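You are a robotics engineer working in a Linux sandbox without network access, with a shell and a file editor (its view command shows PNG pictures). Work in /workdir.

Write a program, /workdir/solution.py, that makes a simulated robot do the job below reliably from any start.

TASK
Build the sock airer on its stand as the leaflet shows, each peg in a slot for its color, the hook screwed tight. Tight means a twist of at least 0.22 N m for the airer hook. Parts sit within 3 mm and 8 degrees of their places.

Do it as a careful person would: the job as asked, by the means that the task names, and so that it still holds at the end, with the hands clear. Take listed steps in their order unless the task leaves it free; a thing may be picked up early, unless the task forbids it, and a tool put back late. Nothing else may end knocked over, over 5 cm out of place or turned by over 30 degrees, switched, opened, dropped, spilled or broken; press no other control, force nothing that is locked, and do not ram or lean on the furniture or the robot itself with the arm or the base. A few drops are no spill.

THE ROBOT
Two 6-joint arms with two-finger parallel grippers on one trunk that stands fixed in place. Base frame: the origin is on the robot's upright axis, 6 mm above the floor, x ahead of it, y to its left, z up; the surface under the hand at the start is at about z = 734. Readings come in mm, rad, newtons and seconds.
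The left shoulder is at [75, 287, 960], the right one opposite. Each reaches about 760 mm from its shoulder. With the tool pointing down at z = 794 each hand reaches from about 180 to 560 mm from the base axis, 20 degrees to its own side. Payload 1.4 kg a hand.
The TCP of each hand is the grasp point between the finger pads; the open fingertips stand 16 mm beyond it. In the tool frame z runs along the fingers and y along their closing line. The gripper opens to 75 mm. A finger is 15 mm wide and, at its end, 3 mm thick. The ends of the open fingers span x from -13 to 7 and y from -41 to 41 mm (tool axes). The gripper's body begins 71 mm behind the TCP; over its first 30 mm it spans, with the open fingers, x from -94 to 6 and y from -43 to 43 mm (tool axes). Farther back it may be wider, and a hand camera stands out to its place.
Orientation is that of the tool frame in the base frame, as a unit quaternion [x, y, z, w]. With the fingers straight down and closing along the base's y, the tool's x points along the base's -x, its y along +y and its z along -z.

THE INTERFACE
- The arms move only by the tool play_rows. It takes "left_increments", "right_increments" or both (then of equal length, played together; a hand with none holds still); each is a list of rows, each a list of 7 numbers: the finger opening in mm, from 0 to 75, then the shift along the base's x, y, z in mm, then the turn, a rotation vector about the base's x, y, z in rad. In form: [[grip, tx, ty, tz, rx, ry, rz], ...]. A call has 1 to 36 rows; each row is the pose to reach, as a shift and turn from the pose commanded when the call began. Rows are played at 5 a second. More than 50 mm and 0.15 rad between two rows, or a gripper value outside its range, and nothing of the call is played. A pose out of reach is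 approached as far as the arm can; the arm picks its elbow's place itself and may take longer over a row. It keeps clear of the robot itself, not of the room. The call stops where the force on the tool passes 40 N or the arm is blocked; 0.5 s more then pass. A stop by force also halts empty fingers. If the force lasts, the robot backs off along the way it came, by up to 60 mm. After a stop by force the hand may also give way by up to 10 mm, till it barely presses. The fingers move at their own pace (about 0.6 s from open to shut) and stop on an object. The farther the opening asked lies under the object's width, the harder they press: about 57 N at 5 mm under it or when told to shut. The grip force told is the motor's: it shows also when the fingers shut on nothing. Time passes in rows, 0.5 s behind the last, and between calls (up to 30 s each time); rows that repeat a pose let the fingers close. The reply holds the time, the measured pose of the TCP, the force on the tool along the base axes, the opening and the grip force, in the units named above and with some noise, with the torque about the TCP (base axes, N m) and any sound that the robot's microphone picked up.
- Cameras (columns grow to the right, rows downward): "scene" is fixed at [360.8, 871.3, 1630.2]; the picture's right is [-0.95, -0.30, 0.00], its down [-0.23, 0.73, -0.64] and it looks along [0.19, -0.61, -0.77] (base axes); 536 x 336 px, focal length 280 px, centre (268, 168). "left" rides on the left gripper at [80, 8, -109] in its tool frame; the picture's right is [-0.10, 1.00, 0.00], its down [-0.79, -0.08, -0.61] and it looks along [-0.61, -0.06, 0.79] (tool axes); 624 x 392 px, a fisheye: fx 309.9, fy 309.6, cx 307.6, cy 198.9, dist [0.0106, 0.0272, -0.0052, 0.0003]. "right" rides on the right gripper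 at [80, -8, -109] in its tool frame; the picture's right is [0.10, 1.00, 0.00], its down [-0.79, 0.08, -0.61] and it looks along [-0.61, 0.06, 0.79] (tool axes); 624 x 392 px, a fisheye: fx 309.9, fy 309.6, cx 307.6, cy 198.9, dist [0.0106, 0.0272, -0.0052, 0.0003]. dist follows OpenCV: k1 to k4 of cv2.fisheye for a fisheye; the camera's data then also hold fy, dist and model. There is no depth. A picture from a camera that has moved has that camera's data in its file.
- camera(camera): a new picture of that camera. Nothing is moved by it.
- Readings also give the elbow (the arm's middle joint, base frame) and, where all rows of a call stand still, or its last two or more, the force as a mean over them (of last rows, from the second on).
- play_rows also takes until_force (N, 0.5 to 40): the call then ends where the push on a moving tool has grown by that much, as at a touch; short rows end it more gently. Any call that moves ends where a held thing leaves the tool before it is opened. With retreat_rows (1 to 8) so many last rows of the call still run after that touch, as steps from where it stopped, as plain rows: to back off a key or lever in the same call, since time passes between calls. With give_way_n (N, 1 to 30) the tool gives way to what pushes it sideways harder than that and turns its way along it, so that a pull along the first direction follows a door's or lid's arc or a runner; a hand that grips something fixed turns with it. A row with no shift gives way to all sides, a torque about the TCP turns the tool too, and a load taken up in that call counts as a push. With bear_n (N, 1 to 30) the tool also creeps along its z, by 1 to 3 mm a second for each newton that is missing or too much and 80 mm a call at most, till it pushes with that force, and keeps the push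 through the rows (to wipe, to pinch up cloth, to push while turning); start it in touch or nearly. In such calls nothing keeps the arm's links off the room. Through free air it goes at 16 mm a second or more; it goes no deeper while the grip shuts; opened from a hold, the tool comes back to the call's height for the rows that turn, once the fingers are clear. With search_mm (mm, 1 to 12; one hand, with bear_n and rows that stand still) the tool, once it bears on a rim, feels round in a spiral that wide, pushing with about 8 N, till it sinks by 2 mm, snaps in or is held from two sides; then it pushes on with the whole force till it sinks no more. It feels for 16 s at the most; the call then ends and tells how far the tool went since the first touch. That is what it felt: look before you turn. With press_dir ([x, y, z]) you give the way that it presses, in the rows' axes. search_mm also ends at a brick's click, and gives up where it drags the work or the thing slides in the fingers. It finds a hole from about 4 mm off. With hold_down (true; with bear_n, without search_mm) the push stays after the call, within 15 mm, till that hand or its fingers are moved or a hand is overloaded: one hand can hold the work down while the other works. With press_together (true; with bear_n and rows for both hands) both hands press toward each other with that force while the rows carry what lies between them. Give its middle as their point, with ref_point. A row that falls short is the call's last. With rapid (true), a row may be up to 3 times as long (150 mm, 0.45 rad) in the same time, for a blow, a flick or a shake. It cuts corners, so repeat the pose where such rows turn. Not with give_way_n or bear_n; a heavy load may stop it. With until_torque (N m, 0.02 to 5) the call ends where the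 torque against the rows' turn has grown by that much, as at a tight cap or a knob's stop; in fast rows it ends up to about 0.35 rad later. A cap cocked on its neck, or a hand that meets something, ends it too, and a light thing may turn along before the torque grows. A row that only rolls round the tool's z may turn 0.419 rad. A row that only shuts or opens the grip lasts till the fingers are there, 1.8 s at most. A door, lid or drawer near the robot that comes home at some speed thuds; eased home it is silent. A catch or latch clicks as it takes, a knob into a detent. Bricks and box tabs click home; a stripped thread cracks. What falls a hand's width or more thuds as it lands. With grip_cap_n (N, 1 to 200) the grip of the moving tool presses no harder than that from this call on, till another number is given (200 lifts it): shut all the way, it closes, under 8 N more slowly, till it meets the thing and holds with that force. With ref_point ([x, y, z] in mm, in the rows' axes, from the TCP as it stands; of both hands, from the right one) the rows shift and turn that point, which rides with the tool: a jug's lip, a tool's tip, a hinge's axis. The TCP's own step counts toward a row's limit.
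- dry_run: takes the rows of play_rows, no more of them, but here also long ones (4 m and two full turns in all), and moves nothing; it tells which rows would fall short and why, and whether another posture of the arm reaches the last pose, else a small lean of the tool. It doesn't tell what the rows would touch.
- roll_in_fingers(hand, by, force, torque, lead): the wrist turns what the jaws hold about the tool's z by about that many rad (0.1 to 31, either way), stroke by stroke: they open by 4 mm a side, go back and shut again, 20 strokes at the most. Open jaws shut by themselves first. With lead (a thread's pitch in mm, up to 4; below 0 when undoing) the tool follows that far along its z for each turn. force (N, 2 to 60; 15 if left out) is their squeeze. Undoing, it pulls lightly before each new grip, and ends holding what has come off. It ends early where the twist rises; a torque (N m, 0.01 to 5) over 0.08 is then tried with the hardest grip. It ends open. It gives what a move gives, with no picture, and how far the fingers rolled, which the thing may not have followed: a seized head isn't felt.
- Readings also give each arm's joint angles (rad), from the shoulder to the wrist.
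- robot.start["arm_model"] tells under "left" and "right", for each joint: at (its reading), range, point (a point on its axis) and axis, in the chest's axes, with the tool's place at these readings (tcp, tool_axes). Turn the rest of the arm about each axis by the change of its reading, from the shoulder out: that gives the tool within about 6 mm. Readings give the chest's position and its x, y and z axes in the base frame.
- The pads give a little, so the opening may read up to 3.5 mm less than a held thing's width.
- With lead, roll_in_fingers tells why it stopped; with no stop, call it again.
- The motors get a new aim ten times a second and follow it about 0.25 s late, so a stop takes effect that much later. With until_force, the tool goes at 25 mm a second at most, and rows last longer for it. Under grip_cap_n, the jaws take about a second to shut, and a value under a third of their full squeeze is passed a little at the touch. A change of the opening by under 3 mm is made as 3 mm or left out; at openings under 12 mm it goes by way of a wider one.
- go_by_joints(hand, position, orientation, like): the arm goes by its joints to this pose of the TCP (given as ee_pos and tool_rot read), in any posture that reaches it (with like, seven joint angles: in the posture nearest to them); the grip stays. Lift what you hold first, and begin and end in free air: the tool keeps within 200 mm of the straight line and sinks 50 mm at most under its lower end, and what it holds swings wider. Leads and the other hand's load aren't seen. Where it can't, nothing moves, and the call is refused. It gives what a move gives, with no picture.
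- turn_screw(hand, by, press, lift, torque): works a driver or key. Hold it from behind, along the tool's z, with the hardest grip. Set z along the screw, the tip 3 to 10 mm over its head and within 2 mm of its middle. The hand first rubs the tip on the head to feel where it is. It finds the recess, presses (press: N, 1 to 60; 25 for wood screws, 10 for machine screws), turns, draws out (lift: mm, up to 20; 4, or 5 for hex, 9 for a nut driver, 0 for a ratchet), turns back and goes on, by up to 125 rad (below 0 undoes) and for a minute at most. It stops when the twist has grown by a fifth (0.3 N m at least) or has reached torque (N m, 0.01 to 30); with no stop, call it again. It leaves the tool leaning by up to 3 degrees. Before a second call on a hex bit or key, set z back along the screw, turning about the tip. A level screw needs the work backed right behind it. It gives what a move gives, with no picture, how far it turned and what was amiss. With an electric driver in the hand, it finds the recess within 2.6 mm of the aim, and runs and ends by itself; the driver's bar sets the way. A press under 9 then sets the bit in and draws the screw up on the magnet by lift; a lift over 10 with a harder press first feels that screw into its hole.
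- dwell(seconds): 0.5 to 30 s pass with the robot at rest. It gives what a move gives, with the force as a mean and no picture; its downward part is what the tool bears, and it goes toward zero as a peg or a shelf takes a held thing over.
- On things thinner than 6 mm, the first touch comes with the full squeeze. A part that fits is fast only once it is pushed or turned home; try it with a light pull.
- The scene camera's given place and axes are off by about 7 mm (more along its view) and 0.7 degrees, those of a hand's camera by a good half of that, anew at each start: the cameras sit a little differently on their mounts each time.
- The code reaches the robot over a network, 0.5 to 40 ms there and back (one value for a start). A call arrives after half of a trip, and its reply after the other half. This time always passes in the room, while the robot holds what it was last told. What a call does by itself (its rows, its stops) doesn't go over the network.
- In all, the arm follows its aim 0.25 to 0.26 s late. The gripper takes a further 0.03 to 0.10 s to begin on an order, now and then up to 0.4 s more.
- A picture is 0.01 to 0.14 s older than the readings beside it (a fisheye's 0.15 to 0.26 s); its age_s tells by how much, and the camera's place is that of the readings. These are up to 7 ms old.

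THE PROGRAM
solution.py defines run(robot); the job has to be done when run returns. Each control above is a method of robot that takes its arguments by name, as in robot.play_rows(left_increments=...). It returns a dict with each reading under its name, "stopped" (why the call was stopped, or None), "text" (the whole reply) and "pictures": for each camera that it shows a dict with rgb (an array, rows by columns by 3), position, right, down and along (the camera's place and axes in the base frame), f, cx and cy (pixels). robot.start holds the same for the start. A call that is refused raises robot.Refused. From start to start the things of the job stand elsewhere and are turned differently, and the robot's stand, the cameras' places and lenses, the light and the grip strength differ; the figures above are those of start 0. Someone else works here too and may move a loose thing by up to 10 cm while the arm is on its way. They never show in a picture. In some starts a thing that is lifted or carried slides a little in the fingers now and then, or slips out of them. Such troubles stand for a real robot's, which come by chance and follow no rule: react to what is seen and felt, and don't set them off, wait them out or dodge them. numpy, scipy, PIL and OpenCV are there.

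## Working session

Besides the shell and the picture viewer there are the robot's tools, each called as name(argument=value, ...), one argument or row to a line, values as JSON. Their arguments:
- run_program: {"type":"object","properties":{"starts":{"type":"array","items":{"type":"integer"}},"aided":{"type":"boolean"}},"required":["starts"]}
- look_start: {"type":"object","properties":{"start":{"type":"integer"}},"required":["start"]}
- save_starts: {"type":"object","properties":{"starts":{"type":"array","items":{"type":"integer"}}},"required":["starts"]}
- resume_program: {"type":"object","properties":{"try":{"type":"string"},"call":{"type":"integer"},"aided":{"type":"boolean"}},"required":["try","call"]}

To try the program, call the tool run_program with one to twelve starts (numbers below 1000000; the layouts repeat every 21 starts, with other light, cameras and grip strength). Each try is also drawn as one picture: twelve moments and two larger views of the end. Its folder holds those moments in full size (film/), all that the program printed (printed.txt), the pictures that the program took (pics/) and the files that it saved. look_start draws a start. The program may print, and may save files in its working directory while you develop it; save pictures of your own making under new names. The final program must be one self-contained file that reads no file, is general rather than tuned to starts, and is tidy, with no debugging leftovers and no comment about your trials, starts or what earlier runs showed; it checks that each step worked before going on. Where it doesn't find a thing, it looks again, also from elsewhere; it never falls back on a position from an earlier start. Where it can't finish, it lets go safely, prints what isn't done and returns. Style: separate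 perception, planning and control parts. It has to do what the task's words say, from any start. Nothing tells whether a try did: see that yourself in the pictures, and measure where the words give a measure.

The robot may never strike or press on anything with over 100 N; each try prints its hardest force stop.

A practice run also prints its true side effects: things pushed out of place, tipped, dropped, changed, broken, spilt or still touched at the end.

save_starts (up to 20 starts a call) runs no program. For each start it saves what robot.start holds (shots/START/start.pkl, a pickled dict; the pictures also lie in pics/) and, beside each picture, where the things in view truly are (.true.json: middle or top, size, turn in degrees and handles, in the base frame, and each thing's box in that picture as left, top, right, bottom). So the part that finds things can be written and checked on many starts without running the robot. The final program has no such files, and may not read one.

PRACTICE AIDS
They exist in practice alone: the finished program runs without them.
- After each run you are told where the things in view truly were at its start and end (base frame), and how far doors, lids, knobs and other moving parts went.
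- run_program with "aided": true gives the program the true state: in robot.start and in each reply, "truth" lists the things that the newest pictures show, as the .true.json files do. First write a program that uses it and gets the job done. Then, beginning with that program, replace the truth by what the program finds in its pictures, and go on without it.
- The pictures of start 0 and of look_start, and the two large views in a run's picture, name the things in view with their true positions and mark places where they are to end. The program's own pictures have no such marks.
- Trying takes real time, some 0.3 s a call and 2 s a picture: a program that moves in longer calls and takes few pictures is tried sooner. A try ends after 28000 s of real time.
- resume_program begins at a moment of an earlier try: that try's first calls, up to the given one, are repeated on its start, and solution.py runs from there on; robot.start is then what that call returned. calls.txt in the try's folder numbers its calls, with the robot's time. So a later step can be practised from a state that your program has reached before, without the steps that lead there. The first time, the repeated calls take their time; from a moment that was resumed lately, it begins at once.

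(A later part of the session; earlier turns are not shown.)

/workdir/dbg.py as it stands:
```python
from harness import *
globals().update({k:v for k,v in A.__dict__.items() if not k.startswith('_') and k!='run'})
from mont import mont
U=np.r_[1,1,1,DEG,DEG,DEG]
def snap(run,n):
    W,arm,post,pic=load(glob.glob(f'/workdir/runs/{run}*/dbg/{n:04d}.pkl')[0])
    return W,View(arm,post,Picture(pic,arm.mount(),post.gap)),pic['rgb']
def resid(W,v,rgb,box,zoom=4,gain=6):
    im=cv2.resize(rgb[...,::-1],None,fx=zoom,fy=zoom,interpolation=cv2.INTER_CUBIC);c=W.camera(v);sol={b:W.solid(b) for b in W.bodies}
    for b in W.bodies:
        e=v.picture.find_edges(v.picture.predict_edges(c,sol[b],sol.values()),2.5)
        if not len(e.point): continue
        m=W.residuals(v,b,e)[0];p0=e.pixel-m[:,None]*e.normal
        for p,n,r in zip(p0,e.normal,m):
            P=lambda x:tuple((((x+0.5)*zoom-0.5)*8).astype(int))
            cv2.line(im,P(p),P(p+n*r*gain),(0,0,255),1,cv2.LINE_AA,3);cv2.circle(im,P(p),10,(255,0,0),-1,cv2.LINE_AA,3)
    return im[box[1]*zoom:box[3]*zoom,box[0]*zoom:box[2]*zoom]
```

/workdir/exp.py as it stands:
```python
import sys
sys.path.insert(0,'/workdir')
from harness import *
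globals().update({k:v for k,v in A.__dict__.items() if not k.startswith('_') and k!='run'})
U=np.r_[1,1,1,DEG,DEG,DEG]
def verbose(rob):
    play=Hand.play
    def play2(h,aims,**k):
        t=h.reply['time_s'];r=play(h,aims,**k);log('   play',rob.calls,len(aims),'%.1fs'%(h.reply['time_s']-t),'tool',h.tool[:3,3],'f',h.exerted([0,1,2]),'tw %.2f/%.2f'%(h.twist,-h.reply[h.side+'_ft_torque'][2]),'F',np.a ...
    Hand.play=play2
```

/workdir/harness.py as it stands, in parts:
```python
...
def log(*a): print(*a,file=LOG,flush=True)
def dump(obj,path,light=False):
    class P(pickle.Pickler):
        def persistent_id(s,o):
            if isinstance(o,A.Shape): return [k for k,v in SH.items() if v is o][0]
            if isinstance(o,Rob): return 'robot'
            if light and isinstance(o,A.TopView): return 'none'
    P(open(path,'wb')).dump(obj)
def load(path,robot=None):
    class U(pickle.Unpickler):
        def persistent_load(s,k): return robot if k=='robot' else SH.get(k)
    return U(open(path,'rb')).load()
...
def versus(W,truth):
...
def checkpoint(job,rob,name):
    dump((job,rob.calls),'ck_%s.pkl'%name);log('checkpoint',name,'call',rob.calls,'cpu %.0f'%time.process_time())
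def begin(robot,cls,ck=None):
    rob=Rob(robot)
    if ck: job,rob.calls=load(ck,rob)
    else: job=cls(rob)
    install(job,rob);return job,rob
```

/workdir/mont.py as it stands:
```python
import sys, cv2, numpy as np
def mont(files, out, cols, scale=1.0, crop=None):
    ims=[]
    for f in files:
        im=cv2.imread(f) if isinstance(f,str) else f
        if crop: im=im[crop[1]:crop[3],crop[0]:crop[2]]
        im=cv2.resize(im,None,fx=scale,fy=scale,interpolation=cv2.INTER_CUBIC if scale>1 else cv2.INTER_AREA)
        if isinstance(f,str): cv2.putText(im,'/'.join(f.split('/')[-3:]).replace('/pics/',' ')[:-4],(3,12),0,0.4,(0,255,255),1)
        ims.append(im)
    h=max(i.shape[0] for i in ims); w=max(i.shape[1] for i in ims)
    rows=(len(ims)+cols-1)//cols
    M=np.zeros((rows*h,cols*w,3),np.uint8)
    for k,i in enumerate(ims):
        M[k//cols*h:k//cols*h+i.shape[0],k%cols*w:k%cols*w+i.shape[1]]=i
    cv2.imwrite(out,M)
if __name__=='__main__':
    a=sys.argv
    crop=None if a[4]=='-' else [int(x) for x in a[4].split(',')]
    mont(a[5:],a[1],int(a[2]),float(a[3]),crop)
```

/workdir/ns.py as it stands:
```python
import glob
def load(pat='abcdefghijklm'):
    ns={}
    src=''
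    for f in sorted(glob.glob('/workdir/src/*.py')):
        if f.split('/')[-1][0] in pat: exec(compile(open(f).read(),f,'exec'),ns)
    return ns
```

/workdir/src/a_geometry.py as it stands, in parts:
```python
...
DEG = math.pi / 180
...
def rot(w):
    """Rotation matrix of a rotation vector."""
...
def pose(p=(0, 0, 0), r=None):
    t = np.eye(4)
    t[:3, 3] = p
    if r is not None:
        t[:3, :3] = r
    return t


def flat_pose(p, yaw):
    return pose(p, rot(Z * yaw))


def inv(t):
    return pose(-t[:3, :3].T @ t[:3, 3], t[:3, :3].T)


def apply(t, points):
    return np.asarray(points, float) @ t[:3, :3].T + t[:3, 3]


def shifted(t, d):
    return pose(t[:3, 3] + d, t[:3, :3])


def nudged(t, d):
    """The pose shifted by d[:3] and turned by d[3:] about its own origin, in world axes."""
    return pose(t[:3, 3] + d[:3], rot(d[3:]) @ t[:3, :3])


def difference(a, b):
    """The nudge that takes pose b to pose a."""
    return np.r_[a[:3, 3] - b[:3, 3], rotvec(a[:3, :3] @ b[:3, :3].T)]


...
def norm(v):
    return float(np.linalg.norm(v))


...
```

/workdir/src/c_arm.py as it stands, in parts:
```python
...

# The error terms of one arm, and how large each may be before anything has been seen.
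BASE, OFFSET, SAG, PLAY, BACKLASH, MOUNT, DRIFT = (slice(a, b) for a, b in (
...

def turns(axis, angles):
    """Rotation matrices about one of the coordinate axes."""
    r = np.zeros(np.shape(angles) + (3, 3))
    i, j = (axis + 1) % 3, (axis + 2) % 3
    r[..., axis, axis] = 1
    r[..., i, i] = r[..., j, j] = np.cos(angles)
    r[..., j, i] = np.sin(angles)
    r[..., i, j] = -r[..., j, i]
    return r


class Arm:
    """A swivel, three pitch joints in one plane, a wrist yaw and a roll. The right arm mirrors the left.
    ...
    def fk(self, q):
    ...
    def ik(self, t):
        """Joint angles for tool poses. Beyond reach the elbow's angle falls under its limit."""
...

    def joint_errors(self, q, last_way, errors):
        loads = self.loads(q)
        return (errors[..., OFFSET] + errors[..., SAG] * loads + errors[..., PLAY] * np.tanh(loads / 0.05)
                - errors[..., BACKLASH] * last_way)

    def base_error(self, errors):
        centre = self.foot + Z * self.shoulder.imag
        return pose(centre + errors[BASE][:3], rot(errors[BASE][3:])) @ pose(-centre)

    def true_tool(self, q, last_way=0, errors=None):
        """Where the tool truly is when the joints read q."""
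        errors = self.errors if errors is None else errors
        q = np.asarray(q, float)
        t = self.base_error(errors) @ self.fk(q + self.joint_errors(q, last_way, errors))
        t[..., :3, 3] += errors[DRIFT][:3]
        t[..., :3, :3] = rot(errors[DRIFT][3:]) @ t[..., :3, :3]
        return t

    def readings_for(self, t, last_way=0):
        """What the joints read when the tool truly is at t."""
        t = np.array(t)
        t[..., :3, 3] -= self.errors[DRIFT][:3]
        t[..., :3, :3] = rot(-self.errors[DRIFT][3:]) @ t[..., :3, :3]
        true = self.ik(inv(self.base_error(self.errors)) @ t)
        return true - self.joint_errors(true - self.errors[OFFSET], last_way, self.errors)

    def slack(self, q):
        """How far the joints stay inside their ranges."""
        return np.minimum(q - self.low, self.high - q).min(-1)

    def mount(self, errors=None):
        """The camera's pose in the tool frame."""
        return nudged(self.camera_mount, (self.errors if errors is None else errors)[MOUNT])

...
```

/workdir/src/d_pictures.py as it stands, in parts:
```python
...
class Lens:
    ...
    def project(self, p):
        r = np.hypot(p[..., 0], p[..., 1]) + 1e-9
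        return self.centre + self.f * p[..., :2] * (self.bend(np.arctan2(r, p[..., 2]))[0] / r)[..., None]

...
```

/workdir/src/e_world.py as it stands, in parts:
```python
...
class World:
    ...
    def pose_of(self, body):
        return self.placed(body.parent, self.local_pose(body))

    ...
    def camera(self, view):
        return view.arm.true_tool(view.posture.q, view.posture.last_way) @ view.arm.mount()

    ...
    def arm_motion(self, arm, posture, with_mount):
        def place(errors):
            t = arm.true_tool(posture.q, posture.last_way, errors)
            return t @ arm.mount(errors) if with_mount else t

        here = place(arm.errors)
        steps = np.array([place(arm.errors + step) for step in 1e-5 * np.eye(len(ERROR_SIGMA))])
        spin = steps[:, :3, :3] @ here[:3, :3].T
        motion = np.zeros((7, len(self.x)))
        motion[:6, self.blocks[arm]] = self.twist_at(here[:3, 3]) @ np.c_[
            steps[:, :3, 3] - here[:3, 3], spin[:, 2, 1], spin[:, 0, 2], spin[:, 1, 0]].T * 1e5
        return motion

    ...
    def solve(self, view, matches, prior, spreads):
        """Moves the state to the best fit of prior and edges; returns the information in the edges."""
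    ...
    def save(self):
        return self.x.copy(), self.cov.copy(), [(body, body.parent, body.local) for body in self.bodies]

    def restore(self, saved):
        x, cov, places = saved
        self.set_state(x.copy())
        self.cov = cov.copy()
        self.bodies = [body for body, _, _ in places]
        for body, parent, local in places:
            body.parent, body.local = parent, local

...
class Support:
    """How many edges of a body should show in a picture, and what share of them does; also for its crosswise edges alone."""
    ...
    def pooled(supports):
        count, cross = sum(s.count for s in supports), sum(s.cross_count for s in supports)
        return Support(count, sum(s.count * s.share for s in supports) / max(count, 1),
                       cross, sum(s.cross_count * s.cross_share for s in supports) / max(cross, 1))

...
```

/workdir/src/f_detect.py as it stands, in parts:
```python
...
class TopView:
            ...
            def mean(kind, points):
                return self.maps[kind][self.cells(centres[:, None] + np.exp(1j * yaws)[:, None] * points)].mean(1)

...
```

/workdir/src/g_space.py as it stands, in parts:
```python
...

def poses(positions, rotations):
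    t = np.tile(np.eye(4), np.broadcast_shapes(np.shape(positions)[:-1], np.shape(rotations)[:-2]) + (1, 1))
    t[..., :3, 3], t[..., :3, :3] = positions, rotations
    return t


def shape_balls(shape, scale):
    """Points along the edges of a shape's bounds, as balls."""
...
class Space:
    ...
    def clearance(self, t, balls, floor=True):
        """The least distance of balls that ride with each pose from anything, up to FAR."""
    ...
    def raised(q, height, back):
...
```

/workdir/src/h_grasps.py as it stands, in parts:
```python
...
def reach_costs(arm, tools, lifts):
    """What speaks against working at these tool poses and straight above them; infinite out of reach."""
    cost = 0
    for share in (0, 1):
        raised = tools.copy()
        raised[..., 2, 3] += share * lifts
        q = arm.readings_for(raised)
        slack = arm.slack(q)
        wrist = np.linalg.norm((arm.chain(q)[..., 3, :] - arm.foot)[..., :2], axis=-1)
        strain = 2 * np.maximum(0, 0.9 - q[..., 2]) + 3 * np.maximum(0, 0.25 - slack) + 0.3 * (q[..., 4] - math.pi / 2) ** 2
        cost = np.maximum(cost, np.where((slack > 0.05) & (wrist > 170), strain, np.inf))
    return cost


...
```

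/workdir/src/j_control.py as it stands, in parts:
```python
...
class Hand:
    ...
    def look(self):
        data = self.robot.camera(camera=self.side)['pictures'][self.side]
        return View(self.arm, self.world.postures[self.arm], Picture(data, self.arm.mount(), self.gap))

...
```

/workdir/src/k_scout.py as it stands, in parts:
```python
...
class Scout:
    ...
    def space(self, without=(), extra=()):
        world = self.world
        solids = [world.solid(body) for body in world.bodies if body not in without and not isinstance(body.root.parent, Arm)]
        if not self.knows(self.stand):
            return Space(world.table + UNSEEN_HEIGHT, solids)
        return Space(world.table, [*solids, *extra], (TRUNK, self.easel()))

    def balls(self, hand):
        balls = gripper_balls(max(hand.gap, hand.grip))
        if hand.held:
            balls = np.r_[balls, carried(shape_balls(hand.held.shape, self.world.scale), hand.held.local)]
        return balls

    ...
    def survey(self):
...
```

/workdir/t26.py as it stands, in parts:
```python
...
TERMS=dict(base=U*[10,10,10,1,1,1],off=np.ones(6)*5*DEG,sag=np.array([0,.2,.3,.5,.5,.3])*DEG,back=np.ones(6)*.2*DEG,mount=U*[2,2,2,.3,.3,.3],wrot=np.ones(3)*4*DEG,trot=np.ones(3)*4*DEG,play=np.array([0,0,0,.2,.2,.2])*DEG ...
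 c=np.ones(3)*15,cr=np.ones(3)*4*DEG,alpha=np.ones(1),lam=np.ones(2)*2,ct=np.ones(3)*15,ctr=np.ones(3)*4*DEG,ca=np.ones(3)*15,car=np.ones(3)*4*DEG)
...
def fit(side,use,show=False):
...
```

```bash
cd /workdir && cat > t28.py <<'E'
import t26
from t26 import *
TERMS['cap']=np.ones(1);TERMS['base']=U*[1,1,1,1,1,1];TERMS['play']=np.array([0,0,0,.3,.3,.3])*DEG;TERMS['off']=np.array([.5,.5,.5,4,4,4])*DEG;TERMS['part']=np.ones(6)*.5
def make(kind):
  def model(arm,p,q,way,m,Jc,L):
    g=lambda k:p.get(k,0*TERMS[k])
    dq=g('off')+g('sag')*L-g('back')*way+g('play')*np.tanh(L/.05)
    R=arm.fk(q)[:,:3,:3];F=turns(2,-arm.sign*q[:,0])
    want=np.c_[(g('c')+R@g('ct')+F@g('ca'))/1000-g('alpha')*(Jc@dq[...,None])[:,:3,0],g('cr')+R@g('ctr')+F@g('car')]
    cap=np.exp(g('cap'))*0.15
    lam,w=np.exp(g('lam'))*(0.003,0.3);S=np.r_[1,1,1,w,w,w];Jw=Jc*S[:,None]
    d=(Jw.transpose(0,2,1)@np.linalg.solve(Jw@Jw.transpose(0,2,1)+lam**2*np.eye(6),(want*S)[...,None]))[...,0]
    if kind=='clip': d=np.clip(d,-cap,cap)
    else: d=d*np.minimum(1,cap/np.abs(d).max(1))[:,None]
    t=arm.base_error(np.r_[g('base'),np.zeros(36)])@arm.fk(q+dq+d*(1+g('part')))
    return t@nudged(m,g('mount'))
  return model
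B=['off','sag','back','mount','c','cap','base','play']
for kind in ('max',):
  t26.model=make(kind)
  for x in (['lam'],['part'],['cr'],['ctr'],['car'],['alpha'],['ca'],['ct']): q,way,e=fit('right',B+x,True)
E
python t28.py | sed 's/  */ /g;s/\[ /[/g'
```

```text
right ['off', 'sag', 'back', 'mount', 'c', 'cap', 'base', 'play', 'lam'] cost 176 rms [1.02, 1.31, 0.86, 0.08, 0.15, 0.21]
 off[-0.05, 0.05, 0.23, -3.93, -0.08, -2.26] sag[0.0, 0.07, -0.04, 0.23, 0.23, 0.0] back[0.13, 0.04, 0.09, 0.03, 0.04, -0.09] mount[0.01, -0.11, -0.52, -0.15, 0.09, -0.01] c[-18.64, 2.9, 2.53] cap[-2.42] base[-0.23, -0.18, -0.26, 0.15, -0.57, -0.21] play[-0.0, -0.0, -0.0, 0.03, 0.12, 0.09] lam[-1.0, 0.34]
right ['off', 'sag', 'back', 'mount', 'c', 'cap', 'base', 'play', 'part'] cost 142 rms [0.98, 1.19, 0.84, 0.07, 0.12, 0.16]
 off[-0.1, 0.01, 0.32, -4.14, -0.07, -2.02] sag[0.0, 0.07, -0.01, 0.25, 0.16, 0.01] back[0.15, 0.04, 0.08, 0.02, 0.04, -0.01] mount[0.17, -0.05, -0.11, -0.15, 0.1, -0.01] c[-17.09, 2.12, 3.31] cap[-6.95] base[-1.1, 0.23, -0.24, 0.09, -0.47, -0.41] play[-0.0, 0.0, 0.0, -0.01, 0.12, 0.13] part[14.12, 2.84, 0.07, -1.68, 4.04, -8.9]
right ['off', 'sag', 'back', 'mount', 'c', 'cap', 'base', 'play', 'cr'] cost 127 rms [1.05, 1.2, 0.81, 0.07, 0.1, 0.13]
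 off[-0.11, 0.34, 0.01, -3.78, -0.13, -2.07] sag[-0.0, 0.04, -0.03, 0.32, 0.23, 0.0] back[0.12, 0.03, 0.02, -0.01, 0.04, -0.04] mount[0.17, -0.27, -0.98, -0.16, 0.1, 0.0] c[-19.14, 4.29, 4.64] cap[1.1] base[-0.46, 0.53, -0.11, 0.02, -0.21, -0.43] play[0.0, -0.0, -0.0, 0.01, 0.12, 0.08] cr[0.05, -0.56, 0.51]
right ['off', 'sag', 'back', 'mount', 'c', 'cap', 'base', 'play', 'ctr'] cost 133 rms [1.06, 1.3, 0.83, 0.07, 0.12, 0.09]
 off[-0.06, 0.23, 0.08, -4.0, -0.12, -1.42] sag[-0.0, 0.05, -0.03, 0.29, 0.27, 0.01] back[0.14, 0.03, 0.05, 0.01, 0.05, -0.0] mount[-0.11, -0.57, -0.52, -0.07, 0.18, 0.02] c[-19.56, 3.21, 3.46] cap[0.53] base[0.07, -0.44, -0.5, 0.07, -0.53, -0.25] play[-0.0, 0.0, 0.0, 0.01, 0.12, 0.1] ctr[-0.09, -0.08, -1.04]
right ['off', 'sag', 'back', 'mount', 'c', 'cap', 'base', 'play', 'car'] cost 130 rms [1.04, 1.17, 0.82, 0.07, 0.11, 0.13]
 off[-0.1, 0.46, 0.19, -3.82, -0.12, -2.11] sag[-0.0, 0.05, -0.06, 0.4, 0.32, 0.0] back[0.11, 0.04, 0.03, -0.01, 0.04, -0.05] mount[0.14, -0.26, -0.81, -0.16, 0.1, 0.0] c[-19.09, 4.58, 4.18] cap[-0.7] base[-0.59, 0.21, -0.4, 0.23, -0.51, -0.42] play[0.0, 0.0, -0.0, 0.0, 0.1, 0.07] car[-0.23, -0.37, 0.48]
right ['off', 'sag', 'back', 'mount', 'c', 'cap', 'base', 'play', 'alpha'] cost 175 rms [1.02, 1.29, 0.83, 0.08, 0.15, 0.22]
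 off[-0.27, 0.16, 0.32, -4.02, -0.05, -2.25] sag[-0.0, 0.07, -0.07, 0.26, 0.21, 0.01] back[0.12, 0.05, 0.09, 0.03, 0.04, -0.09] mount[-0.06, -0.22, -0.63, -0.15, 0.1, -0.02] c[-17.74, 3.39, 2.34] cap[-1.86] base[-0.34, -0.4, 0.19, 0.18, -0.56, 0.02] play[-0.0, -0.0, -0.0, 0.04, 0.13, 0.09] alpha[0.09]
right ['off', 'sag', 'back', 'mount', 'c', 'cap', 'base', 'play', 'ca'] cost 177 rms [1.01, 1.29, 0.86, 0.08, 0.15, 0.22]
 off[-0.06, 0.02, 0.26, -3.94, -0.08, -2.28] sag[-0.0, 0.07, -0.04, 0.22, 0.22, 0.01] back[0.13, 0.04, 0.08, 0.03, 0.04, -0.09] mount[0.01, -0.11, -0.47, -0.15, 0.09, -0.01] c[-18.33, 2.47, 1.3] cap[-2.73] base[-0.27, -0.22, -0.27, 0.15, -0.57, -0.22] play[-0.0, -0.0, -0.0, 0.03, 0.13, 0.09] ca[0.07, 0.7, 1.3]
right ['off', 'sag', 'back', 'mount', 'c', 'cap', 'base', 'play', 'ct'] cost 177 rms [1.02, 1.32, 0.86, 0.08, 0.15, 0.22]
 off[-0.05, 0.02, 0.22, -3.9, -0.08, -2.26] sag[-0.0, 0.07, -0.04, 0.23, 0.21, 0.0] back[0.13, 0.04, 0.08, 0.03, 0.04, -0.09] mount[-0.14, -0.2, 0.16, -0.15, 0.09, -0.0] c[-18.6, 3.27, 2.0] cap[-2.43] base[-0.22, -0.51, 0.0, 0.15, -0.57, -0.21] play[-0.0, -0.0, -0.0, 0.03, 0.12, 0.09] ct[0.17, 0.13, -0.79]
```

```bash
cd /workdir && cat > t29.py <<'E'
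import t26
from t26 import *
TERMS['base']=U*[1,1,1,1,1,1];TERMS['play']=np.array([0,0,0,.2,.2,.2])*DEG;TERMS['off']=np.array([.5,.5,.5,4,4,4])*DEG;TERMS['cr']=TERMS['ctr']=TERMS['car']=np.ones(3)*1.5*DEG;TERMS['in']=TERMS['off']
def make(kind):
  def model(arm,p,q,way,m,Jc,L):
    g=lambda k:p.get(k,0*TERMS[k])
    dq=g('off')+g('sag')*L-g('back')*way+g('play')*np.tanh(L/.05);d=0
    for it in range(4 if kind=='true' else 1):
        qq=q+d+(dq if kind!='read' else 0);t=arm.fk(qq);R=t[:,:3,:3];F=turns(2,-arm.sign*q[:,0])
        want=np.c_[(g('c')+R@g('ct')+F@g('ca')),g('cr')+R@g('ctr')+F@g('car')]*1e-3
        t[:,:3,3]+=want[:,:3];t[:,:3,:3]=Rotation.from_rotvec(want[:,3:]).as_matrix()@R;d=(arm.ik(t)-qq)*1e3+g('in')
        d=d*np.minimum(1,0.15/np.abs(d).max(1))[:,None]
    t=arm.base_error(np.r_[g('base'),np.zeros(36)])@arm.fk(q+dq+d)
    return t@nudged(m,g('mount'))
  return model
B=['off','sag','back','mount','c','base','play']
if __name__=='__main__':
 for kind in ('read','off','true'):
  t26.model=make(kind)
  for x in (['cr','ctr'],['in']): q,way,e=fit('right',B+x,kind!='true')
E
python t29.py | sed 's/  */ /g;s/\[ /[/g'
```

```text
right ['off', 'sag', 'back', 'mount', 'c', 'base', 'play', 'cr', 'ctr'] cost 112 rms [1.01, 1.2, 0.77, 0.07, 0.09, 0.08]
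 off[-0.1, 0.3, 0.01, -3.84, -0.15, -1.63] sag[0.0, 0.04, -0.03, 0.32, 0.24, 0.01] back[0.13, 0.02, 0.01, -0.01, 0.04, 0.0] mount[0.17, -0.44, -0.83, -0.06, 0.11, 0.01] c[-18.98, 4.09, 4.55] base[-0.56, 0.25, -0.22, -0.0, -0.25, -0.39] play[-0.0, 0.0, 0.0, 0.0, 0.12, 0.08] cr[0.05, -0.44, 0.35] ctr[-0.11, -0.0, -0.62]
right ['off', 'sag', 'back', 'mount', 'c', 'base', 'play', 'in'] cost 90 rms [0.83, 0.95, 0.78, 0.06, 0.09, 0.08]
 off[-0.18, 0.65, -0.07, -3.73, -0.34, -1.9] sag[0.0, 0.06, -0.05, 0.33, 0.42, 0.01] back[0.13, 0.01, -0.0, -0.0, 0.04, 0.01] mount[0.27, -0.05, -0.29, -0.15, 0.11, -0.01] c[-16.12, 1.45, 1.54] base[-1.55, 0.68, 0.26, 0.09, -0.58, -0.76] play[0.0, 0.0, -0.0, -0.0, 0.08, 0.08] in[0.86, -0.72, 0.43, -0.2, 0.27, -0.31]
right ['off', 'sag', 'back', 'mount', 'c', 'base', 'play', 'cr', 'ctr'] cost 113 rms [1.02, 1.19, 0.76, 0.07, 0.09, 0.09]
 off[-0.11, 0.25, 0.04, -3.8, -0.18, -1.64] sag[0.0, 0.05, -0.04, 0.35, 0.3, 0.02] back[0.13, 0.02, 0.0, -0.01, 0.04, 0.0] mount[0.13, -0.38, -0.83, -0.06, 0.1, 0.01] c[-19.05, 4.41, 4.63] base[-0.68, 0.26, -0.24, -0.03, -0.22, -0.38] play[0.0, 0.0, 0.0, 0.0, 0.11, 0.09] cr[0.09, -0.4, 0.34] ctr[-0.11, 0.0, -0.61]
right ['off', 'sag', 'back', 'mount', 'c', 'base', 'play', 'in'] cost 90 rms [0.84, 0.96, 0.78, 0.06, 0.09, 0.08]
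 off[-0.16, 0.53, 0.05, -3.81, -0.32, -1.9] sag[0.0, 0.06, -0.04, 0.33, 0.43, 0.0] back[0.13, 0.01, -0.0, -0.01, 0.04, 0.01] mount[0.25, -0.05, -0.34, -0.15, 0.11, -0.01] c[-16.43, 1.65, 1.96] base[-1.37, 0.76, 0.31, 0.07, -0.54, -0.75] play[0.0, -0.0, 0.0, -0.01, 0.08, 0.09] in[0.82, -0.59, 0.27, -0.15, 0.2, -0.31]
right ['off', 'sag', 'back', 'mount', 'c', 'base', 'play', 'cr', 'ctr'] cost 148 rms [1.11, 1.4, 0.86, 0.07, 0.1, 0.1]
right ['off', 'sag', 'back', 'mount', 'c', 'base', 'play', 'in'] cost 95 rms [0.77, 1.01, 0.79, 0.07, 0.09, 0.08]
```

```bash
cd /workdir && cp -r src src_v1 && python - <<'E'
import re
def sub(f,a,b):
    s=open(f).read();assert s.count(a)==1,(f,a,s.count(a));open(f,'w').write(s.replace(a,b))
f='src/a_geometry.py'
sub(f,'''def flat_pose(p, yaw):''','''def poses(positions, rotations):
    t = np.zeros(np.broadcast_shapes(np.shape(positions)[:-1], np.shape(rotations)[:-2]) + (4, 4))
    t[..., :3, 3], t[..., :3, :3], t[..., 3, 3] = positions, rotations, 1
    return t


def flat_pose(p, yaw):''')
sub(f,'''    return pose(t[:3, 3] + d, t[:3, :3])''','''    return poses(t[..., :3, 3] + d, t[..., :3, :3])''')
sub(f,'''    return pose(t[:3, 3] + d[:3], rot(d[3:]) @ t[:3, :3])''','''    turn = rot(d[3:]) if d.ndim == 1 else Rotation.from_rotvec(d[:, 3:]).as_matrix()
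    return poses(t[..., :3, 3] + d[..., :3], turn @ t[..., :3, :3])''')
sub('src/g_space.py','''def poses(positions, rotations):
    t = np.tile(np.eye(4), np.broadcast_shapes(np.shape(positions)[:-1], np.shape(rotations)[:-2]) + (1, 1))
    t[..., :3, 3], t[..., :3, :3] = positions, rotations
    return t


''','')
f='src/c_arm.py'
s=open(f).read()
a=s.index('# The error terms of one arm');b=s.index('def turns(')
s=s[:a]+'''# The error terms of one arm, and how large each may be before anything has been seen. SHIFT and TRIM act
# together through the joints, by MOST_TRIM at the most; DRIFT is what the other terms leave unexplained.
BASE, OFFSET, SAG, PLAY, BACKLASH, MOUNT, DRIFT, TRIM, SHIFT = (slice(a, a + 6) for a in range(0, 54, 6))
ERROR_SIGMA = np.r_[[2, 2, 2], np.array([0.5, 1.0, 1.0]) * DEG,
                    np.array([0.7, 0.7, 0.7, 3.5, 2.5, 2.5]) * DEG,
                    np.array([0, 0.08, 0.15, 0.4, 0.4, 0.3]) * DEG,
                    np.array([0, 0, 0, 0.1, 0.12, 0.08]) * DEG,
                    np.array([0.15, 0.04, 0.04, 0.04, 0.05, 0.05]) * DEG,
                    [3.5, 3.5, 3.5], np.array([0.4, 0.4, 0.4]) * DEG,
                    [0.8, 0.8, 0.8], np.array([0.13, 0.13, 0.13]) * DEG,
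                    np.full(6, 0.6 * DEG), [12, 12, 8]]
MOST_TRIM = 0.15


'''+s[b:]
a=s.index('    def joint_errors(');b=s.index('    def slack(')
s=s[:a]+'''    def joint_errors(self, q, last_way, errors):
        t, loads = self.fk(q), self.loads(q)
        trim = errors[..., TRIM] + 1000 * (self.ik(shifted(t, errors[..., SHIFT] / 1000)) - self.ik(t))
        trim /= np.maximum(1, np.abs(trim).max(-1, keepdims=True) / MOST_TRIM)
        return (trim + errors[..., OFFSET] + errors[..., SAG] * loads + errors[..., PLAY] * np.tanh(loads / 0.05)
                - errors[..., BACKLASH] * last_way)

    def base_error(self, errors):
        centre = self.foot + Z * self.shoulder.imag
        return nudged(pose(centre), errors[..., BASE]) @ pose(-centre)

    def true_tool(self, q, last_way=0, errors=None):
        """Where the tool truly is when the joints read q."""
        errors = self.errors if errors is None else errors
        q = np.asarray(q, float)
        return nudged(self.base_error(errors) @ self.fk(q + self.joint_errors(q, last_way, errors)), errors[..., DRIFT])

    def readings_for(self, t):
        """What the joints read when the tool truly is at t."""
        true = self.ik(inv(self.base_error(self.errors)) @ nudged(t, -self.errors[DRIFT]))
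        q = true - self.errors[OFFSET]
        near = self.slack(q) > -0.25
        for _ in range(3):
            q[near] = true[near] - self.joint_errors(np.clip(q[near], self.low, self.high), 0, self.errors)
        return q

'''+s[b:]
s=s.replace("(self.errors if errors is None else errors)[MOUNT])","(self.errors if errors is None else errors)[..., MOUNT])")
open(f,'w').write(s)
sub('src/e_world.py',"steps = np.array([place(arm.errors + step) for step in 1e-5 * np.eye(len(ERROR_SIGMA))])","steps = place(arm.errors + 1e-5 * np.eye(len(ERROR_SIGMA)))")
sub('src/h_grasps.py','''        raised = tools.copy()
        raised[..., 2, 3] += share * lifts
        q = arm.readings_for(raised)''','''        q = arm.readings_for(shifted(tools, share * lifts[..., None] * Z))''')
E
grep -n "readings_for" src/*.py | grep -v "def " | cut -c1-150; cat > t30.py <<'E'
from dbg import *
st=pickle.load(open('v/start1.pkl','rb'));arm=Arm(st,'right');rng=np.random.default_rng(0)
arm.errors=rng.normal(size=len(ERROR_SIGMA))*ERROR_SIGMA*0.5;arm.errors[SHIFT]=(-18,3,2)
for sx in (-18,18):
  arm.errors[SHIFT][0]=sx
  q=rng.uniform([-1,0,.36,-.3,.8,-1.9],[1,1.5,1.5,1.4,2.3,1.9],(60000,6));t=arm.true_tool(q);t0=time.time();r=arm.readings_for(t);print(time.time()-t0,np.percentile(np.abs(r-q).max(1),[50,90,99,100])*1000,np.percentile(np.linalg.norm(arm.true_tool(r)[:,:3,3]-t[:,:3,3],axis=1),[50,90,99,100]))
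print(arm.readings_for(t[0]),q[0])
E
python t30.py
```

```text
src/g_space.py:109:    q = arm.readings_for(poses(point - sight * away[:, None] - r @ mount[:3, 3], r))
src/h_grasps.py:85:        q = arm.readings_for(shifted(tools, share * lifts[..., None] * Z))
src/j_control.py:85:        q = self.arm.readings_for(np.array([self.tool, *tools]))
src/j_control.py:103:        q = self.arm.readings_for(np.array([self.tool, *self.line_to(nudged(self.tool, d), step)]))
src/l_worker.py:41:        self.go(hand, hand.arm.readings_for(target(HOVER + 12)))
src/l_worker.py:69:        self.go(hand, hand.arm.readings_for(target(goal.lift)))
0.5817563533782959 [ 0.   0.7  9.5 51.3] [0.  0.1 0.3 3.3]
0.6484472751617432 [ 0.   0.6 61.1 89.5] [0.  0.  0.1 1.3]
[0.2 1.  0.5 0.1 1.3 0.3] [0.2 1.  0.5 0.1 1.3 0.3]
```

```bash
cd /workdir && cat > solution.py <<'E'
import sys
sys.path.insert(0,'/workdir')
from exp import *
def run(robot):
    J,rob=begin(robot,Builder);W=J.world
    J.survey();checkpoint(J,rob,'survey');log(versus(W,rob.truth))
    rng=np.random.default_rng(1);data=[]
    for side in ('right','left'):
        h=J.hands[W.arms[side]];arm=h.arm;n=0;mount=arm.mount()
        log(side,'off',arm.errors[OFFSET]/DEG,'trim',arm.errors[TRIM]/DEG,'shift',arm.errors[SHIFT],'base',arm.errors[BASE]/U)
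        for _ in range(100000):
            if n>=20: break
            q=np.array([rng.uniform(-0.7,1.0),rng.uniform(0,1.5),rng.uniform(0.4,2.2),rng.uniform(-0.3,1.45),1.57+rng.uniform(-0.8,0.8),rng.uniform(-1.9,1.9)])
            if n%2==0: q[2]=rng.uniform(0.4,0.8)
            t=arm.true_tool(q);c=t@mount
            if t[2,3]<800 or t[2,3]>1050 or t[2,2]>-0.45 or J.space().clearance(t,J.balls(h))<45: continue
            pts=np.array([W.pose_of(b)[:3,3] for b in (J.rack,J.stand,J.spine,J.cover,*J.bars)]);p=apply(inv(c),pts);uv=h.lens.project(p)
            ok=(p[:,2]>0)&(np.linalg.norm(p,axis=1)<450)&(uv[:,0]>70)&(uv[:,0]<550)&(uv[:,1]>40)&(uv[:,1]<230)
            if ok.sum()<2 or not ok[:3].any(): continue
            try: J.go(h,q)
            except Trouble as e: log(e);continue
            v=J.look(h);c0=W.camera(v);saved=W.save()
            data.append((side,W.postures[arm],h.reply[side+'_ee_pos'],h.reply[side+'_tool_rot'],rob.pic,rob.truth));n+=1
            blk=W.blocks[arm];W.cov[blk,blk][DRIFT,DRIFT]+=np.diag((U*[5,5,5,1,1,1])**2)
            W.fit(v,reaches=(24,16,9,4,2));log('ERR',side[0],'q2 %.1f share %.2f'%(h.q[2],Support.pooled(v.support.values()).share),difference(W.camera(v),c0)/U);W.restore(saved)
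    dump(data,'data.pkl')
E
```

```text
(no output)
```

run_program(
  starts=[19,0,1],
  aided=true,
)

```text
start 19: the program ran to its end; ended at 300 s after 128 calls; force stops 0; side effects: none; picture: runs/022_start19/film.png
truly, at the start (base frame, mm): airer spine middle [526.0, 247.0, 767.0], turned -8.0 degrees; cross bar middle [509.0, 332.0, 749.0], turned 5.0 degrees; cross bar middle [565.0, 166.0, 749.0], turned 178.0 degrees; cross bar middle [509.0, 486.0, 749.0], turned -18.0 degrees; cover strip middle [655.0, -293.0, 748.0], turned 169.0 degrees; red hanging peg middle [491.0, -335.0, 787.0], turned -93.0 degrees; red hanging peg middle [392.0, -275.0, 787.0], turned -93.0 degrees; yellow hanging peg middle [343.0, -217.0, 787.0], turned -93.0 degrees; yellow hanging peg middle [338.0, -328.0, 787.0], turned -93.0 degrees; yellow hanging peg middle [386.0, -386.0, 787.0], turned -93.0 degrees; yellow hanging peg middle [445.0, -222.0, 787.0], turned -93.0 degrees; yellow hanging peg middle [440.0, -333.0, 787.0], turned -93.0 degrees; yellow hanging peg middle [489.0, -391.0, 787.0], turned -93.0 degrees; blue hanging peg middle [340.0, -273.0, 787.0], turned -93.0 degrees; blue hanging peg middle [335.0, -383.0, 787.0], turned -93.0 degrees; blue hanging peg middle [394.0, -220.0, 787.0], turned -93.0 degrees
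truly, at the end (base frame, mm): airer spine middle [457.0, 239.0, 767.0], turned -8.0 degrees; cross bar middle [509.0, 332.0, 749.0], turned 5.0 degrees; cross bar middle [565.0, 166.0, 749.0], turned 178.0 degrees; cross bar middle [509.0, 486.0, 749.0], turned -18.0 degrees; cover strip middle [655.0, -293.0, 748.0], turned 169.0 degrees; red hanging peg middle [491.0, -335.0, 787.0], turned -93.0 degrees; red hanging peg middle [392.0, -275.0, 787.0], turned -93.0 degrees; yellow hanging peg middle [343.0, -217.0, 787.0], turned -93.0 degrees; yellow hanging peg middle [338.0, -328.0, 787.0], turned -93.0 degrees; yellow hanging peg middle [386.0, -386.0, 787.0], turned -93.0 degrees; yellow hanging peg middle [445.0, -222.0, 787.0], turned -93.0 degrees; yellow hanging peg middle [440.0, -333.0, 787.0], turned -93.0 degrees; yellow hanging peg middle [489.0, -391.0, 787.0], turned -93.0 degrees; blue hanging peg middle [340.0, -273.0, 787.0], turned -93.0 degrees; blue hanging peg middle [335.0, -383.0, 787.0], turned -93.0 degrees; blue hanging peg middle [394.0, -220.0, 787.0], turned -93.0 degrees

start 0: the program ran to its end; ended at 285 s after 127 calls; force stops 0; side effects: none; picture: runs/022_start0/film.png
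truly, at the start (base frame, mm): airer spine middle [574.0, 265.0, 758.0], turned -25.0 degrees; cross bar middle [584.0, 619.0, 740.0], turned -18.0 degrees; cross bar middle [648.0, 400.0, 740.0], turned 9.0 degrees; cross bar middle [593.0, 510.0, 740.0], turned 5.0 degrees; cover strip middle [648.0, 19.0, 739.0], turned -120.0 degrees; red hanging peg middle [539.0, -239.0, 777.0], turned -96.0 degrees; red hanging peg middle [446.0, -176.0, 777.0], turned -96.0 degrees; yellow hanging peg middle [402.0, -117.0, 777.0], turned -96.0 degrees; yellow hanging peg middle [391.0, -224.0, 777.0], turned -96.0 degrees; yellow hanging peg middle [435.0, -282.0, 777.0], turned -96.0 degrees; yellow hanging peg middle [501.0, -127.0, 777.0], turned -96.0 degrees; yellow hanging peg middle [490.0, -234.0, 777.0], turned -96.0 degrees; yellow hanging peg middle [533.0, -293.0, 777.0], turned -96.0 degrees; blue hanging peg middle [396.0, -170.0, 777.0], turned -96.0 degrees; blue hanging peg middle [385.0, -277.0, 777.0], turned -96.0 degrees; blue hanging peg middle [451.0, -122.0, 777.0], turned -96.0 degrees
truly, at the end (base frame, mm): airer spine middle [574.0, 265.0, 758.0], turned -25.0 degrees; cross bar middle [584.0, 619.0, 740.0], turned -18.0 degrees; cross bar middle [648.0, 400.0, 740.0], turned 9.0 degrees; cross bar middle [593.0, 510.0, 740.0], turned 5.0 degrees; cover strip middle [648.0, 19.0, 739.0], turned -120.0 degrees; red hanging peg middle [539.0, -239.0, 777.0], turned -96.0 degrees; red hanging peg middle [446.0, -176.0, 777.0], turned -96.0 degrees; yellow hanging peg middle [402.0, -117.0, 777.0], turned -96.0 degrees; yellow hanging peg middle [391.0, -224.0, 777.0], turned -96.0 degrees; yellow hanging peg middle [435.0, -282.0, 777.0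], turned -96.0 degrees; yellow hanging peg middle [501.0, -127.0, 777.0], turned -96.0 degrees; yellow hanging peg middle [490.0, -234.0, 777.0], turned -96.0 degrees; yellow hanging peg middle [533.0, -293.0, 777.0], turned -96.0 degrees; blue hanging peg middle [396.0, -170.0, 777.0], turned -96.0 degrees; blue hanging peg middle [385.0, -277.0, 777.0], turned -96.0 degrees; blue hanging peg middle [451.0, -122.0, 777.0], turned -96.0 degrees

start 1: the program ran to its end; ended at 267 s after 127 calls; force stops 0; side effects: none; picture: runs/022_start1/film.png
truly, at the start (base frame, mm): airer spine middle [566.0, 324.0, 755.0], turned -1.0 degrees; cross bar middle [481.0, 219.0, 737.0], turned 11.0 degrees; cross bar middle [559.0, 590.0, 737.0], turned -30.0 degrees; cross bar middle [596.0, 436.0, 737.0], turned 168.0 degrees; cover strip middle [585.0, -79.0, 736.0], turned 89.0 degrees; red hanging peg middle [451.0, -277.0, 774.0], turned -96.0 degrees; red hanging peg middle [359.0, -213.0, 774.0], turned -96.0 degrees; yellow hanging peg middle [316.0, -155.0, 774.0], turned -96.0 degrees; yellow hanging peg middle [304.0, -260.0, 774.0], turned -96.0 degrees; yellow hanging peg middle [347.0, -319.0, 774.0], turned -96.0 degrees; yellow hanging peg middle [414.0, -166.0, 774.0], turned -96.0 degrees; yellow hanging peg middle [402.0, -271.0, 774.0], turned -96.0 degrees; yellow hanging peg middle [445.0, -330.0, 774.0], turned -96.0 degrees; blue hanging peg middle [310.0, -207.0, 774.0], turned -96.0 degrees; blue hanging peg middle [298.0, -313.0, 774.0], turned -96.0 degrees; blue hanging peg middle [365.0, -160.0, 774.0], turned -96.0 degrees
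truly, at the end (base frame, mm): airer spine middle [566.0, 324.0, 755.0], turned -1.0 degrees; cross bar middle [481.0, 219.0, 737.0], turned 11.0 degrees; cross bar middle [559.0, 590.0, 737.0], turned -30.0 degrees; cross bar middle [596.0, 436.0, 737.0], turned 168.0 degrees; cover strip middle [585.0, -79.0, 736.0], turned 89.0 degrees; red hanging peg middle [451.0, -277.0, 774.0], turned -96.0 degrees; red hanging peg middle [359.0, -213.0, 774.0], turned -96.0 degrees; yellow hanging peg middle [316.0, -155.0, 774.0], turned -96.0 degrees; yellow hanging peg middle [304.0, -260.0, 774.0], turned -96.0 degrees; yellow hanging peg middle [347.0, -319.0, 774.0], turned -96.0 degrees; yellow hanging peg middle [414.0, -166.0, 774.0], turned -96.0 degrees; yellow hanging peg middle [402.0, -271.0, 774.0], turned -96.0 degrees; yellow hanging peg middle [445.0, -330.0, 774.0], turned -96.0 degrees; blue hanging peg middle [310.0, -207.0, 774.0], turned -96.0 degrees; blue hanging peg middle [298.0, -313.0, 774.0], turned -96.0 degrees; blue hanging peg middle [365.0, -160.0, 774.0], turned -96.0 degrees
```

```bash
cd /workdir && cat > e.py <<'E'
import sys,re,numpy as np,glob
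np.set_printoptions(precision=1,suppress=True,linewidth=200)
for f in sorted(glob.glob(f'runs/{sys.argv[1]}*/log.txt')):
    print(f);E={'l':[],'r':[]}
    for l in open(f):
        if l.startswith('ERR'): E[l[4]].append([float(x) for x in re.findall(r'-?\d+\.\d*',l)])
        else: print('  ',re.sub(' +',' ',l.strip())[:220])
    for k,e in E.items():
        e=np.array(e);g=e[e[:,1]>0.7];print('  ',k,len(g),'of',len(e),'rms',np.sqrt((g[:,2:]**2).mean(0)),'max',np.abs(g[:,2:]).max(0))
E
python e.py 022
```

```text
runs/022_start0/log.txt
   checkpoint survey call 45 cpu 21
   cover[-13.7 -12.2 3.6] spine[-10.5 -10.6 3.1] cross[ -8.5 -11.1 3.8] cross[ -9.1 -12.2 3.6] cross[ -6.6 -11.5 3.8] rackpegs[-15. -9.4 3.5]
   right off [-0.3 0.2 -0.3 4.8 -1.5 -3.5] trim [-0.2 0.1 -0.2 0.1 -0.1 -0.2] shift [ 3. -5.5 -1.8] base [-0.2 0.5 -0.3 -0.1 -0.5 -0.5]
   left off [ 0.1 0.3 0.1 0.3 -0.2 -0.2] trim [ 0.1 0.2 0.1 0. -0. -0. ] shift [-5.8 -4.2 3.7] base [-0.6 -0.6 0.1 -0.1 -0.9 -0.3]
   l 20 of 20 rms [0.9 0.7 1.3 0.2 0.2 0.3] max [1.9 1.4 2.1 0.5 0.4 0.6]
   r 20 of 20 rms [6.3 1.2 1.1 0.1 0.2 0.3] max [12.3  3.   3.   0.3  0.5  0.8]
runs/022_start1/log.txt
   checkpoint survey call 45 cpu 23
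   cover[8.3 9.4 3.1] spine[2.8 8.9 2.4] cross[0.1 8.4 3.3] cross[4.4 7.8 3.2] cross[1.5 9.4 3.2] rackpegs[12.1 6.6 2.8]
   right off [ 0.2 0.3 0.1 -3.8 -0.2 -2. ] trim [ 0.1 0.2 0.1 -0.1 -0. -0.1] shift [-4.5 3.8 3.5] base [-0.2 -0.5 0.1 0. -0.4 0.4]
   left off [-0.1 0.4 0.1 1.2 1.4 -1.2] trim [-0.2 0.1 -0.2 -0.1 0.1 -0.1] shift [ 9. -0.9 2.6] base [ 0.1 1.3 -0.2 -0.1 -1.1 0. ]
   l 18 of 20 rms [1.3 1.1 0.8 0.3 0.2 0.2] max [2.8 2.  1.9 0.5 0.4 0.4]
   r 20 of 20 rms [5.  2.5 3.9 0.5 0.5 0.3] max [10.8  5.7  7.6  1.   1.1  0.6]
runs/022_start19/log.txt
   checkpoint survey call 46 cpu 21
   cover[-5.6 0.4 0.6] spine[-0.1 2.6 0.8] cross[-1.8 1.9 0.7] cross[2.1 2. 0.9] cross[0. 2.3 0.8] rackpegs[-4.5 3.4 0.8]
   right off [-0.2 0.7 -0.2 2.2 0.1 -0.7] trim [-0.1 0.5 -0.2 0.1 0. -0. ] shift [1. 7.5 0.5] base [ 0.3 0.9 -0. -0.1 -0.7 -0.3]
   left off [ 0.3 0.5 0.3 -3.3 0.7 -1.9] trim [-0.2 -0.4 -0.2 -0.2 -0.4 0.4] shift [-12.7 6.8 1.7] base [-0.4 -0.7 -0.3 0.1 -1. -0.7]
   l 12 of 20 rms [1.2 0.9 2.1 0.3 0.3 0.3] max [2.2 1.7 3.5 0.4 0.4 0.5]
   r 20 of 20 rms [2.  1.6 1.5 0.2 0.2 0.3] max [3.4 3.2 3.2 0.5 0.4 0.6]
```

```bash
cd /workdir && cat off.py; ls runs/008_start0 runs/022_start0; grep -l "log.pkl" *.py
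```

```text
import os;os.environ['OMP_NUM_THREADS']='1'
import ns,pickle,numpy as np,sys,cv2,glob,time
N=ns.load();globals().update({k:v for k,v in N.items() if not k.startswith('_')})
from mont import mont
np.set_printoptions(precision=2,suppress=True,linewidth=200)
def survey_dir(k): return sorted(glob.glob(f'runs/00[89]_start{k}')+glob.glob(f'runs/010_start{k}'))[-1]
def boot(k):
    s,LOG=pickle.load(open(survey_dir(k)+'/log.pkl','rb'))
    class R: start=s
    S=Scout(R);W=S.world;views=[]
    for i,(h,q,way,gap,data) in enumerate(LOG):
        A=W.arms[h];v=View(A,Posture(q,way,gap),Picture(data,A.mount(),gap));v.rgb=data['rgb'];views.append(v)
        if i<2: W.fit_fingers(v)
        elif i<12: S.sight_rack(v)
    W.start_over()
    for v in views[:2]: W.fit_fingers(v)
    for v in views: W.arrive(v);W.fit(v)
    return S,W,views
def quick(k):
    s,LOG=pickle.load(open(survey_dir(k)+'/log.pkl','rb'))
    class R: start=s
    S=Scout(R);W=S.world;views=[]
    x,cov,bs=pickle.load(open(f'v/w{k}.pkl','rb'));cols=iter(RACK_SLOTS)
    for name,local in bs:
        sh={'rack':RACK,'stand':STAND,'spine':SPINE,'bar':BAR,'cover':COVER}.get(name) or PEGS[next(cols)[1]]
        b=W.add(name,sh,W.bodies[0] if name=='peg' else None,local,ON_TABLE)
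    W.set_state(x);W.cov=cov
    for h,q,way,gap,data in LOG:
        A=W.arms[h];v=View(A,Posture(q,way,gap),Picture(data,A.mount(),gap));v.rgb=data['rgb'];views.append(v)
    return S,W,views
runs/022_start0:
calls.txt
ck_survey.pkl
data.pkl
dbg
film
film.png
log.txt
pics
printed.txt
solution.py
lay.py
lib0.py
off.py
sfm.py
t11.py
t15.py
t4.py
t6.py
t7.py
t8.pyls: cannot access 'runs/008_start0': No such file or directory
```

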